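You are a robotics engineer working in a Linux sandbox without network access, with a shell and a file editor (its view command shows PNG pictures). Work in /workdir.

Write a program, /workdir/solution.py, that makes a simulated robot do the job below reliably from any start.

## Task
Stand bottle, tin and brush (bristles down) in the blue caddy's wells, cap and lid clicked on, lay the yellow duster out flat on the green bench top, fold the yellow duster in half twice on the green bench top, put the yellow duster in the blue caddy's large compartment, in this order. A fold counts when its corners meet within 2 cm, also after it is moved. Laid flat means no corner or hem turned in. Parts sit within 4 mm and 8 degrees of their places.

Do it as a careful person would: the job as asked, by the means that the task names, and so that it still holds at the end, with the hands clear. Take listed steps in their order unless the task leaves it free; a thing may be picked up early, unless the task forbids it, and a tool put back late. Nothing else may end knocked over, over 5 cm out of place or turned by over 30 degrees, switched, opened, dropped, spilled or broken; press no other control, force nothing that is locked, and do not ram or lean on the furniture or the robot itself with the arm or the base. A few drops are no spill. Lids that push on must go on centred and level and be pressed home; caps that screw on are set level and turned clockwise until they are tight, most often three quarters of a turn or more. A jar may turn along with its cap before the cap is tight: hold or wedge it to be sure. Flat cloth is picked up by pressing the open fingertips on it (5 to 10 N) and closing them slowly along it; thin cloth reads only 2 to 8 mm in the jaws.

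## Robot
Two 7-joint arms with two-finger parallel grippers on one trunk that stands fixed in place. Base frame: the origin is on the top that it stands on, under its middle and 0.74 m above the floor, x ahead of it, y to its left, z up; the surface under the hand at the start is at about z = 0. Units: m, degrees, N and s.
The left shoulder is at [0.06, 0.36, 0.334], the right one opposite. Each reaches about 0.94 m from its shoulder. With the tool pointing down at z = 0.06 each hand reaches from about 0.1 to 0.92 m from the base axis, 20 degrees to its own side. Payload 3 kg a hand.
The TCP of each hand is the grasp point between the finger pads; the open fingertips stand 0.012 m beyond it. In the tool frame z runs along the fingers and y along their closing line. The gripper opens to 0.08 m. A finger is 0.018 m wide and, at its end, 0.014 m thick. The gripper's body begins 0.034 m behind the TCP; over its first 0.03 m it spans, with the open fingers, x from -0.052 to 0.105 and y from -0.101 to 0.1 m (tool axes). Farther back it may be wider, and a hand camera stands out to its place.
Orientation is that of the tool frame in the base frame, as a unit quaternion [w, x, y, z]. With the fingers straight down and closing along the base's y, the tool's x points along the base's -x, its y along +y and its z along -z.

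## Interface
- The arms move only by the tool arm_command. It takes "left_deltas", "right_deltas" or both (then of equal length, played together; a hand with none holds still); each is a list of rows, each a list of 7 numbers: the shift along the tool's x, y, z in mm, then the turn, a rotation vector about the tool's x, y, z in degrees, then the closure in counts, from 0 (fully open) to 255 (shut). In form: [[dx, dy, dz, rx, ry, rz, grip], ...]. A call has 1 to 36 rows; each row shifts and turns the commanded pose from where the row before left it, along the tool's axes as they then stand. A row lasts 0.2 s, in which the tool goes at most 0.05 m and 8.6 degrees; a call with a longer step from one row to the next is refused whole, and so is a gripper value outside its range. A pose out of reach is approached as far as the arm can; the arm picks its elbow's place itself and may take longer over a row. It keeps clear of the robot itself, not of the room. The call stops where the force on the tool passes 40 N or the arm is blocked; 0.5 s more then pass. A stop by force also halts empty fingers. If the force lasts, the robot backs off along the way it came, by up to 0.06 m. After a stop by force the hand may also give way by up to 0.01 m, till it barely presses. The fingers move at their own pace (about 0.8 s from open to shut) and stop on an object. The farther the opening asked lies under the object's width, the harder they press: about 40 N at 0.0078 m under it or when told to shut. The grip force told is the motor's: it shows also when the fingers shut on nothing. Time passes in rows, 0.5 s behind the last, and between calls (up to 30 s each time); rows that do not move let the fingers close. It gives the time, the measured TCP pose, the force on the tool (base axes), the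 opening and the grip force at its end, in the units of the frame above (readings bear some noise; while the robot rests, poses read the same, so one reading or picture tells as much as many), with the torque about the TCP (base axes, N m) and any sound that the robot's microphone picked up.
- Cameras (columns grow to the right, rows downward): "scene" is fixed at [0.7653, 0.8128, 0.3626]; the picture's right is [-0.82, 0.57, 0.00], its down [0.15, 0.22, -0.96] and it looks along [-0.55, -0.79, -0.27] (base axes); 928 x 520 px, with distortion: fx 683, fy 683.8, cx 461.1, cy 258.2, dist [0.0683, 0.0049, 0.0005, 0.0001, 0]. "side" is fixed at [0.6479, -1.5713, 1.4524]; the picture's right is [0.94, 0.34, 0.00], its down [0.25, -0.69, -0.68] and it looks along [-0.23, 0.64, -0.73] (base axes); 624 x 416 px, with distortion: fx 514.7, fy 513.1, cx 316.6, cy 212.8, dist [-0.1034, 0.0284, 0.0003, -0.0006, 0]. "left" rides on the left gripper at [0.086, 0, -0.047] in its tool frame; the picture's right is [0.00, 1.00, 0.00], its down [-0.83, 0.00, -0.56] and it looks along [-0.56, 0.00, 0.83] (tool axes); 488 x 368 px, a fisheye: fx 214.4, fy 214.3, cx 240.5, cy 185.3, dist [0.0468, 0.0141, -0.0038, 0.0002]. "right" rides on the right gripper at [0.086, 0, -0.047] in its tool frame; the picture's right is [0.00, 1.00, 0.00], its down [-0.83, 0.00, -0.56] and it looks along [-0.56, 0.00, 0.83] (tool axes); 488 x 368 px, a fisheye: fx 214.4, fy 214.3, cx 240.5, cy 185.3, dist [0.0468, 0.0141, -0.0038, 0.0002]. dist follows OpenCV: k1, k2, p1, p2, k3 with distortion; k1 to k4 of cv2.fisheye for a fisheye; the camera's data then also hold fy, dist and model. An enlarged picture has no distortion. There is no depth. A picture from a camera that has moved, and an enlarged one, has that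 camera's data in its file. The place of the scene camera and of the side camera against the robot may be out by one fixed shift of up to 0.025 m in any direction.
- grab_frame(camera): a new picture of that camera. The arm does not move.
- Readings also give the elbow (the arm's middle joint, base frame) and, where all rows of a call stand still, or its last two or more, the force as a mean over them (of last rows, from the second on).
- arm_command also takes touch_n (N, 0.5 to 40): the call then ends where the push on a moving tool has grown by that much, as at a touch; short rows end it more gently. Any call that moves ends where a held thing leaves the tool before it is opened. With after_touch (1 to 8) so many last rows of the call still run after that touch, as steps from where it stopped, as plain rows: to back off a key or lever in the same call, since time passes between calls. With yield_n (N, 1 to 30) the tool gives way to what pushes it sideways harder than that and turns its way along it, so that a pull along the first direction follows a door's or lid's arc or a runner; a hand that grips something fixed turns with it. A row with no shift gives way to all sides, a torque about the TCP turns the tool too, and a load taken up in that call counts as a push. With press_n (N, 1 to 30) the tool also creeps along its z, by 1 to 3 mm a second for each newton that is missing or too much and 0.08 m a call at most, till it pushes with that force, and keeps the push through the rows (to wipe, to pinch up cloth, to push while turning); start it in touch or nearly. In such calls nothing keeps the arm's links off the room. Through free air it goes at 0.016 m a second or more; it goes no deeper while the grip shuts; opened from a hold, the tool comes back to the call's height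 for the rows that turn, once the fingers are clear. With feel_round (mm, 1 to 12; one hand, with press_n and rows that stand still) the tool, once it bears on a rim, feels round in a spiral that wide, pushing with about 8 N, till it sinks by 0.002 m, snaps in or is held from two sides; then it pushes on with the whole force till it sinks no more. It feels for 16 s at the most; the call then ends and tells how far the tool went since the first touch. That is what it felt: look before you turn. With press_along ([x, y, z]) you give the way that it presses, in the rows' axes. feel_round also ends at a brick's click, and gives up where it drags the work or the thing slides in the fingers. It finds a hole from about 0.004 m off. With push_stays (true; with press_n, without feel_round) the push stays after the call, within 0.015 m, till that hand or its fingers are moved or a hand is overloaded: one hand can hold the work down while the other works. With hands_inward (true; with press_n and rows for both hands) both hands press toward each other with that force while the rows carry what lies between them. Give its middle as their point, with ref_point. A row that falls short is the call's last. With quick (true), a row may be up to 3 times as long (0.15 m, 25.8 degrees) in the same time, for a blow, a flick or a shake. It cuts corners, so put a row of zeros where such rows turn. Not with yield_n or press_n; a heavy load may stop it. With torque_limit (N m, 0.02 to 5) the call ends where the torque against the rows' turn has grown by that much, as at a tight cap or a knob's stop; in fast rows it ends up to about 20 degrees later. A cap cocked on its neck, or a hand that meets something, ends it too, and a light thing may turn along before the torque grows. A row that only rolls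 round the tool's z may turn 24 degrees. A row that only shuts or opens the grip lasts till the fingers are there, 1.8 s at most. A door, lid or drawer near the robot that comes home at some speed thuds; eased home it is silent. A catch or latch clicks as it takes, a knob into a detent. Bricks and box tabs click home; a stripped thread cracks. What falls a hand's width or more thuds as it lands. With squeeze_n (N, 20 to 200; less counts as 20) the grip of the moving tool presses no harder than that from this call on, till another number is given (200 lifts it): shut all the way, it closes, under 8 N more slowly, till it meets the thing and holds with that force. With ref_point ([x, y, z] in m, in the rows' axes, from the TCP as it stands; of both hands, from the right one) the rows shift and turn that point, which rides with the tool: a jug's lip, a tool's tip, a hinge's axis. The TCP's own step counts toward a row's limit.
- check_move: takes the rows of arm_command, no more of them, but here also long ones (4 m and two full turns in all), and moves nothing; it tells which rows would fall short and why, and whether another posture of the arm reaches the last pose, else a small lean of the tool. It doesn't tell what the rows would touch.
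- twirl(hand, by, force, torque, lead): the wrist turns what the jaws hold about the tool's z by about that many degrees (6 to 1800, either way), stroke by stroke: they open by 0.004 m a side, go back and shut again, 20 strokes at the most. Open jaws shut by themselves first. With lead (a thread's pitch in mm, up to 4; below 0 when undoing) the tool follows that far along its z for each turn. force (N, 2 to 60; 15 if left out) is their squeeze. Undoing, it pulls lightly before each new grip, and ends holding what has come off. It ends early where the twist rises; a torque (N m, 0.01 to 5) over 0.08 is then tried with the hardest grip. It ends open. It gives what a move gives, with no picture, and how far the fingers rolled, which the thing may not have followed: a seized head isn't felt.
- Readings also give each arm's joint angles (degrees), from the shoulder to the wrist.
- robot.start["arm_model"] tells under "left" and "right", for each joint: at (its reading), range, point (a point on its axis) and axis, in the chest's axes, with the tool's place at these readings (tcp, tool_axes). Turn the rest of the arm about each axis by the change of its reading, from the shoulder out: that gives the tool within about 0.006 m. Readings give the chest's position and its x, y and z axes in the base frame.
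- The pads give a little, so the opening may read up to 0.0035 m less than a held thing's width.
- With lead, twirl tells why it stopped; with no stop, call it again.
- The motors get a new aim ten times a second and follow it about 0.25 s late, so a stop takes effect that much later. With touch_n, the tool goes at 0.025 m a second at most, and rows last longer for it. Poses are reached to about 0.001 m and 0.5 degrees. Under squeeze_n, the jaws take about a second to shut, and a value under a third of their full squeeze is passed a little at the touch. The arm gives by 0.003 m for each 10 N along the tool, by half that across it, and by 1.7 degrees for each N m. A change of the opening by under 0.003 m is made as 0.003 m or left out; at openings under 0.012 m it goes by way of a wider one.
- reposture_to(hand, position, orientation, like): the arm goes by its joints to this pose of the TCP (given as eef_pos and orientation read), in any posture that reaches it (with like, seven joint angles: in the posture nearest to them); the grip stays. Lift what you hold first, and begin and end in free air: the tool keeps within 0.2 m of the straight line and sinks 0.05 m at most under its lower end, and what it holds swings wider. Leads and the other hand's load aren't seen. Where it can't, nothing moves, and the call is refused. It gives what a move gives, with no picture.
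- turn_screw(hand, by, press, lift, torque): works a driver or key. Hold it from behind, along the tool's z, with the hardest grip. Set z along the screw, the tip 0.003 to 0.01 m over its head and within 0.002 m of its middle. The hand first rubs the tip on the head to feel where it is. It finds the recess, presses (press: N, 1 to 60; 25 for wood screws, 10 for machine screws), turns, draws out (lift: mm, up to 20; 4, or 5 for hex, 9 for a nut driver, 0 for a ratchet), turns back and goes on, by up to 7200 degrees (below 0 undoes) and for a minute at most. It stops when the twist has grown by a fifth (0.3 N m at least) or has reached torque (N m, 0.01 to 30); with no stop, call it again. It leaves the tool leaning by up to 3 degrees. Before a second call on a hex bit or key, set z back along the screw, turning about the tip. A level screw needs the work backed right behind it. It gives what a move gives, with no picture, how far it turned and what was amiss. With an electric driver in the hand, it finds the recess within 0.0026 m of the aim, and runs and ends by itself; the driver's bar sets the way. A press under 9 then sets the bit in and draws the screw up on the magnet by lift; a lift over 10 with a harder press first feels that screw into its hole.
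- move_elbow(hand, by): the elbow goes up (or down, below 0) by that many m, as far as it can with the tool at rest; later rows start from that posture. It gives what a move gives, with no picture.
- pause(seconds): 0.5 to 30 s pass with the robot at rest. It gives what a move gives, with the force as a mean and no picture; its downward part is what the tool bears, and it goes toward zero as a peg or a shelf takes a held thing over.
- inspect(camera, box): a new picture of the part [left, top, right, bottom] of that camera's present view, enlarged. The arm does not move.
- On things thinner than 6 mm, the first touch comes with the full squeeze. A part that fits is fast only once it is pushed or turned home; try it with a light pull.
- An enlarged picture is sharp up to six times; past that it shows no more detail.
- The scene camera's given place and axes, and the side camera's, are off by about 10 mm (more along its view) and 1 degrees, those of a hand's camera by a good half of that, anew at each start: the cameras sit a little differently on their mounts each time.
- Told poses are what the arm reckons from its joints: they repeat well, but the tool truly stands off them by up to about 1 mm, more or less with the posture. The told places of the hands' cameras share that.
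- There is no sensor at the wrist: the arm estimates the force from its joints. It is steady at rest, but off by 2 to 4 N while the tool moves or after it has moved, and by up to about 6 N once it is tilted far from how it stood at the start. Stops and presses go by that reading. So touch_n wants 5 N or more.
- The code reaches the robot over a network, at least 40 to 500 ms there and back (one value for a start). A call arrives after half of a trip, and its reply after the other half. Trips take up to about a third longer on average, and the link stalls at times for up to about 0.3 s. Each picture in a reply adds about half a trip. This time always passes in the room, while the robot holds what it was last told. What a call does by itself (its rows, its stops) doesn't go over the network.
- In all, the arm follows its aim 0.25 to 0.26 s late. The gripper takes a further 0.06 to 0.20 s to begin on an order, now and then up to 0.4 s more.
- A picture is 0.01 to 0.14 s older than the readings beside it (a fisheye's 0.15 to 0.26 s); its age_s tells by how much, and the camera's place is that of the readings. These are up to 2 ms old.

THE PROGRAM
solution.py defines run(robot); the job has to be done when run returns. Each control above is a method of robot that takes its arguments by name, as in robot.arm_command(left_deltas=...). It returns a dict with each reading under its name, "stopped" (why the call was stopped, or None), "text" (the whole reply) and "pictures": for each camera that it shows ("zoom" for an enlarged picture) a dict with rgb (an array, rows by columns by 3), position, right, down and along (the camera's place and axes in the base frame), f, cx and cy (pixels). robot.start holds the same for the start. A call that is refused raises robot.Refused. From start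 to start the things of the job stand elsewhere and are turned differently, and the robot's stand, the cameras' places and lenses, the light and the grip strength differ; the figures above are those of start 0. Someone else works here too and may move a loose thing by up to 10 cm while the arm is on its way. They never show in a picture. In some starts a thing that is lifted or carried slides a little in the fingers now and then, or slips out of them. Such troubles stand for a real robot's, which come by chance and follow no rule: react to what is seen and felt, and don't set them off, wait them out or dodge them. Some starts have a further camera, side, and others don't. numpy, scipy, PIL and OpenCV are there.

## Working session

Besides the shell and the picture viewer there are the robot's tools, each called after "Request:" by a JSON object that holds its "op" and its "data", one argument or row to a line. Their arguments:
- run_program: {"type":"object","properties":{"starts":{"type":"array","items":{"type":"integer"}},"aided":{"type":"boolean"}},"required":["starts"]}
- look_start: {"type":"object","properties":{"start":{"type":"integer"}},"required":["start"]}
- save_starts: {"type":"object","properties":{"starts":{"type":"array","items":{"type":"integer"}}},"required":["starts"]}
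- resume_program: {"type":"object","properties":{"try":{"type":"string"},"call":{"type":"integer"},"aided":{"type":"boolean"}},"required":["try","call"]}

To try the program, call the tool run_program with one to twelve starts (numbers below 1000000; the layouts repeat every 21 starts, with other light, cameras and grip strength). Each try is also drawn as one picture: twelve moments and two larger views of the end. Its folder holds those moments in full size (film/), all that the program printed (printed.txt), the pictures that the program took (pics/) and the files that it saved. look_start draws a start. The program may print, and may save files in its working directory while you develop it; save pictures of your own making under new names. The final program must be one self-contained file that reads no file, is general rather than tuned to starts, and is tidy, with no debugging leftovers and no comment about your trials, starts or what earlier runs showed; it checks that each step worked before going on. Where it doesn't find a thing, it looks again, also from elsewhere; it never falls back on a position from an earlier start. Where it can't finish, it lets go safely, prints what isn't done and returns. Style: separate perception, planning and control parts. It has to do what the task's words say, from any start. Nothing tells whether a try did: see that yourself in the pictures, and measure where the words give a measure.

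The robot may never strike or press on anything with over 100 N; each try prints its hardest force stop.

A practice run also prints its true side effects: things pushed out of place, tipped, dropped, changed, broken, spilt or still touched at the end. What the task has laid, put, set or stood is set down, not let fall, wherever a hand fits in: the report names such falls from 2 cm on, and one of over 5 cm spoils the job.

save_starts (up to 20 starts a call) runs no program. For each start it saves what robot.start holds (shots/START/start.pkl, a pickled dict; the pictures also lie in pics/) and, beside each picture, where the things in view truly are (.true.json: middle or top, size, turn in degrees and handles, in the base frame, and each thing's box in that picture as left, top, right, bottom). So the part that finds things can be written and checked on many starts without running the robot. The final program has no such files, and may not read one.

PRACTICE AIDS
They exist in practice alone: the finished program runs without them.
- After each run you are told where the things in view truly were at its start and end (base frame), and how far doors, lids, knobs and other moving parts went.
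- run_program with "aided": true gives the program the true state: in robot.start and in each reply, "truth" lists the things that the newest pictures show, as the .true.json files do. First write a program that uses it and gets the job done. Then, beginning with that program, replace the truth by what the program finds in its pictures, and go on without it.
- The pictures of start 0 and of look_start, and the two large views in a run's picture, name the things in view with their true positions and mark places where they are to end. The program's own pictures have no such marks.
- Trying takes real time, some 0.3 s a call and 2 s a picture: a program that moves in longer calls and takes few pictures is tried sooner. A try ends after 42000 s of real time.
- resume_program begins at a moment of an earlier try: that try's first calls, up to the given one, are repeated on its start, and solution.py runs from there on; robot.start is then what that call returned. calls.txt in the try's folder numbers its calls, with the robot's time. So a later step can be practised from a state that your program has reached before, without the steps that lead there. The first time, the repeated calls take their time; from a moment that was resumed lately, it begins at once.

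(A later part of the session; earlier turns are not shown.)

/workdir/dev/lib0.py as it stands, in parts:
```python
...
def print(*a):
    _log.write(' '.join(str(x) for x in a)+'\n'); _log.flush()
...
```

```bash
cd /workdir && cat dev/ends.py && cat > my/ends119.txt <<'EOF'
109 [[0.547, -0.236, 0.023], [0.539, -0.224, 0.012], [0.538, -0.226, 0.008], [0.541, -0.229, 0.007]]
110 [[0.545, -0.226, 0.017], [0.545, -0.222, 0.025], [0.539, -0.216, 0.009], [0.54, -0.219, 0.007]]
111 [[0.547, -0.217, 0.014], [0.543, -0.209, 0.01], [0.541, -0.214, 0.008], [0.543, -0.216, 0.006]]
112 [[0.537, -0.214, 0.011], [0.545, -0.226, 0.023], [0.539, -0.216, 0.005], [0.541, -0.219, 0.01]]
113 [[0.547, -0.236, 0.016], [0.542, -0.231, 0.018], [0.54, -0.23, 0.007], [0.543, -0.232, 0.005]]
114 [[0.546, -0.236, 0.012], [0.539, -0.224, 0.011], [0.538, -0.229, 0.009], [0.54, -0.231, 0.007]]
115 [[0.536, -0.259, 0.012], [0.526, -0.248, 0.015], [0.524, -0.251, 0.007], [0.526, -0.251, 0.006]]
116 [[0.548, -0.227, 0.015], [0.545, -0.219, 0.012], [0.543, -0.22, 0.008], [0.545, -0.223, 0.006]]
117 [[0.539, -0.232, 0.009], [0.539, -0.225, 0.018], [0.547, -0.239, 0.024], [0.541, -0.231, 0.007]]
118 [[0.547, -0.229, 0.018], [0.542, -0.223, 0.02], [0.54, -0.221, 0.008], [0.543, -0.223, 0.006]]
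119 [[0.546, -0.217, 0.015], [0.542, -0.211, 0.01], [0.542, -0.215, 0.008], [0.543, -0.217, 0.006]]
120 [[0.548, -0.238, 0.013], [0.544, -0.228, 0.019], [0.545, -0.226, 0.008], [0.545, -0.228, 0.007]]
EOF
python - <<'EOF'
import numpy as np, json
for l in open('/workdir/my/ends119.txt'):
    k,c=l.split(' ',1); C=1000*np.array(json.loads(c))
    D=np.linalg.norm(C[:,None]-C[None],axis=2); D2=np.linalg.norm(C[:,None,:2]-C[None,:,:2],axis=2)
    print(k,'max3 %.1f max2 %.1f'%(D.max(),D2.max()),'z',C[:,2].round().astype(int).tolist(),' '.join('%d%d:%.0f'%(i,j,D[i,j]) for i in range(4) for j in range(i+1,4)))
EOF
cat runs/119_start*/printed.txt; cat my/t8b.py; cat my/t9b.py; cmp solution.py my/clean_119.py && echo same
```

```text
import sys,re,numpy as np
for line in sys.stdin:
    k,c=line.split(' ',1); C=np.array(eval(c))*1000; D=C[:,None]-C[None]
    print(k,'2D %.0f 3D %.0f'%(np.linalg.norm(D[...,:2],axis=2).max(),np.linalg.norm(D,axis=2).max()),'rel',((C-C.mean(0))@np.array([[.7071,.7071,0],[-.7071,.7071,0],[0,0,1]])).T.round().astype(int).tolist())
109 max3 20.1 max2 14.4 z [23, 12, 8, 7] 01:18 02:20 03:18 12:5 13:7 23:4
110 max3 18.9 max2 11.7 z [17, 25, 9, 7] 01:9 02:14 03:13 12:18 13:19 23:4
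111 max3 9.8 max2 8.9 z [14, 10, 8, 6] 01:10 02:9 03:9 12:6 13:8 23:3
112 max3 21.4 max2 14.4 z [11, 23, 5, 10] 01:19 02:7 03:6 12:21 13:15 23:6
113 max3 13.1 max2 9.2 z [16, 18, 7, 5] 01:7 02:13 03:12 12:11 13:13 23:4
114 max3 13.9 max2 13.9 z [12, 11, 9, 7] 01:14 02:11 03:9 12:5 13:8 23:3
115 max3 15.3 max2 14.9 z [12, 15, 7, 6] 01:15 02:15 03:14 12:9 13:9 23:2
116 max3 11.1 max2 8.6 z [15, 12, 8, 6] 01:9 02:11 03:10 12:5 13:7 23:4
117 max3 19.7 max2 16.1 z [9, 18, 24, 7] 01:11 02:18 03:3 12:17 13:13 23:20
118 max3 14.6 max2 10.6 z [18, 20, 8, 6] 01:8 02:15 03:14 12:12 13:14 23:4
119 max3 9.5 max2 7.2 z [15, 10, 8, 6] 01:9 02:8 03:9 12:4 13:7 23:3
120 max3 13.3 max2 12.4 z [13, 19, 8, 7] 01:12 02:13 03:12 12:11 13:12 23:2
import sys; sys.path.insert(0,'/workdir/dev')
from offline import *
exec(open('/workdir/src/c_plan.py').read())
from multiprocessing import Pool
def f(k):
    run=f'/workdir/runs/112_start{k}'; calib(run)
    calls=[int(l.split()[0]) for l in open(run+'/calls.txt') if 'inspect' in l]
    seq=[]
    for c in calls[-22:]:
        q=pic(run,c)
        if q.mask('yellow').mean()<.1: continue
        o=duster_outline(q,.002)
        if o is None or not q.shows(q.project(np.insert(o,2,.002,axis=1))).all(): continue
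        Q=fit_quad(o)
        seq.append((c,'F' if is_flat(Q) else '1' if is_folded(Q,1,.003) else '2' if is_folded(Q,2,.01) else 'x',(1000*Q.sides).round().astype(int).tolist(),round(1000*Q.dent)))
    return k,seq
with Pool(6) as P: R=P.map(f,[85,87,88,89,90,91,92,93,94,95,96])
pick={}
for k,seq in R:
    last=lambda t:[s for s in seq if s[1]==t][-1]
    print(k,''.join(s[1] for s in seq),'flat',last('F')[2:],'fold1',last('1')[2])
    pick[k]=[picof(f'/workdir/runs/112_start{k}',c) for c in (last('F')[0],last('1')[0],[s for s in seq if s[1]=='2'][-2][0],seq[-1][0])]
def lab(f,k):
    im=cv2.resize(cv2.imread(f),(260,260),interpolation=cv2.INTER_AREA); cv2.putText(im,str(k),(3,16),0,.6,(0,0,255),2); return im
for n,ks in enumerate(([85,87,88,89,90,91],[92,93,94,95,96])):
    cv2.imwrite(f'/workdir/my/fin{n}.png',np.vstack([np.hstack([lab(pick[k][i],k) for k in ks]) for i in range(4)]))
import sys; sys.path.insert(0,'/workdir/dev')
from offline import *
from multiprocessing import Pool
def f(k):
    run=f'/workdir/runs/112_start{k}'
    M,cast=calib(run); P=[Picture(data(picof(run,c)),np.zeros(6)) for c in piccalls(run)[:1]][0]; P.cast=cast; P.remount(M); cad=find_caddy(P)
    out=[];seen=set()
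    for c in [int(l.split()[0]) for l in open(run+'/calls.txt') if 'inspect' in l][3:]:
        q=pic(run,c)
        if q.mask('yellow').mean()>.12: continue
        for n,p in see_parts(q,list(PARTS),cad).items():
            if length(p.point-q.origin)>.33: continue
            if p.u>0.06 and length((p.point-seat_of(n,cad).point)[:2])>.02 or not p.upright:
                key=(n,round(p.u/.04),round(p.v/.04))
                if key not in seen: seen.add(key); out.append((c,n,round(float(p.u),2),round(float(p.v),2),'up' if p.upright else 'lying'))
    return k,out
with Pool(8) as P:
    for r in P.map(f,range(85,97)): print(r)
same
```

```bash
cd /workdir && sed -e 's/112_start/119_start/g' -e 's/\[85,87,88,89,90,91,92,93,94,95,96\]/list(range(109,121))/' -e 's/(\[85,87,88,89,90,91\],\[92,93,94,95,96\])/(list(range(109,115)),list(range(115,121)))/' my/t8b.py > my/t8c.py && sed -e 's/112_start/119_start/g' -e 's/range(85,97)/range(109,121)/' my/t9b.py > my/t9c.py && export OMP_NUM_THREADS=1 && timeout 50 python my/t8c.py && python -c "
import cv2,numpy as np
cv2.imwrite('my/m1.png',cv2.resize(np.hstack([cv2.imread('my/fin0.png'),cv2.imread('my/fin1.png')]),None,fx=.64,fy=.64,interpolation=cv2.INTER_AREA))"; timeout 45 python my/t9c.py
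```

```text
109 xxFF122 flat ([292, 289, 290, 292], 5) fold1 [297, 147, 302, 146]
110 xxFF122 flat ([294, 291, 292, 291], 3) fold1 [296, 147, 301, 147]
111 xxF122 flat ([290, 291, 292, 289], 4) fold1 [296, 147, 299, 146]
112 xxF1xxxF122 flat ([285, 295, 292, 291], 5) fold1 [295, 146, 293, 144]
113 xxF122 flat ([290, 291, 289, 289], 5) fold1 [300, 142, 300, 133]
114 xxFF122 flat ([293, 290, 293, 292], 4) fold1 [297, 146, 300, 147]
115 xxF122 flat ([290, 289, 290, 291], 5) fold1 [295, 147, 301, 147]
116 xxFF122 flat ([294, 287, 289, 293], 6) fold1 [297, 147, 300, 146]
117 xxxxxxxxxxxFxxxxF122 flat ([295, 293, 290, 288], 5) fold1 [297, 148, 301, 142]
118 xxF122 flat ([289, 290, 290, 289], 5) fold1 [296, 146, 300, 137]
119 xxFF122 flat ([292, 291, 289, 291], 4) fold1 [295, 146, 299, 147]
120 xxFxxFF122 flat ([292, 290, 293, 290], 4) fold1 [296, 146, 298, 143]
(109, [])
(110, [])
(111, [(56, 'tin', 0.12, 0.14, 'up'), (141, 'cap', 0.34, 0.11, 'lying'), (153, 'cap', 0.57, -0.0, 'lying'), (156, 'cap', 0.58, -0.02, 'lying')])
(112, [])
(113, [(84, 'tin', 0.34, 0.1, 'up'), (128, 'cap', 0.45, 0.05, 'lying'), (143, 'cap', 0.58, -0.03, 'lying'), (162, 'cap', 0.58, -0.02, 'up')])
(114, [])
(115, [(71, 'bottle', 0.58, -0.02, 'up'), (194, 'cap', 0.59, -0.03, 'lying'), (211, 'cap', 0.58, -0.02, 'up'), (244, 'lid', 0.41, 0.09, 'up')])
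(116, [])
(117, [(104, 'cap', 0.7, -0.02, 'up'), (109, 'cap', 0.7, -0.02, 'up')])
(118, [(92, 'brush', 0.04, 0.27, 'lying'), (110, 'brush', 0.1, 0.36, 'up'), (144, 'cap', 0.16, 0.08, 'lying'), (180, 'cap', 0.1, 0.37, 'up')])
(119, [])
(120, [(44, 'bottle', 0.7, -0.02, 'up'), (204, 'cap', 0.65, -0.01, 'lying'), (209, 'cap', 0.67, -0.02, 'lying'), (226, 'cap', 0.67, -0.02, 'up')])
```

View /workdir/my/m1.png

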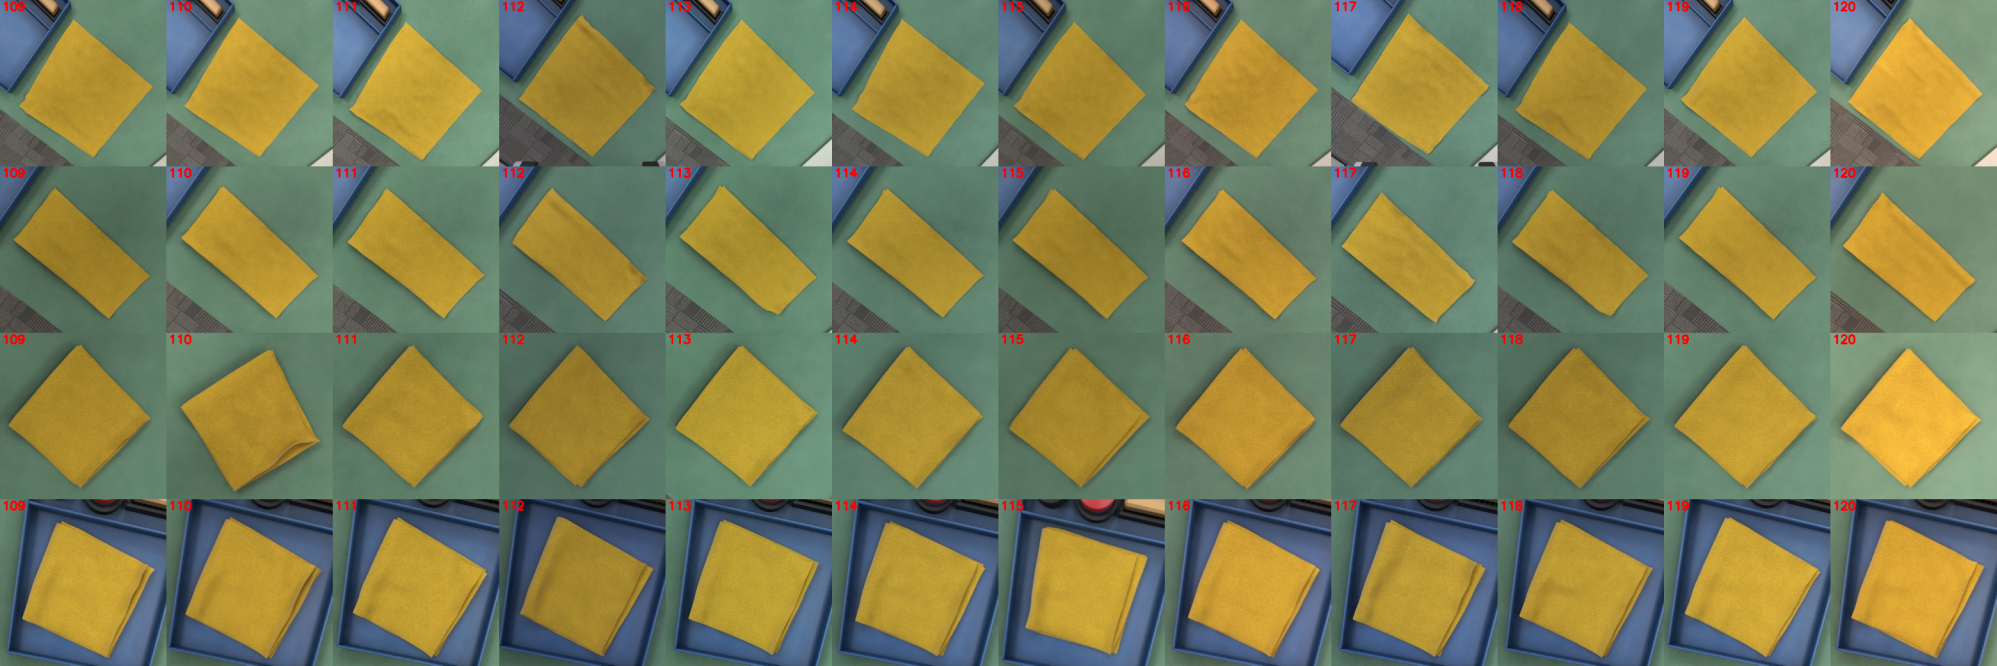

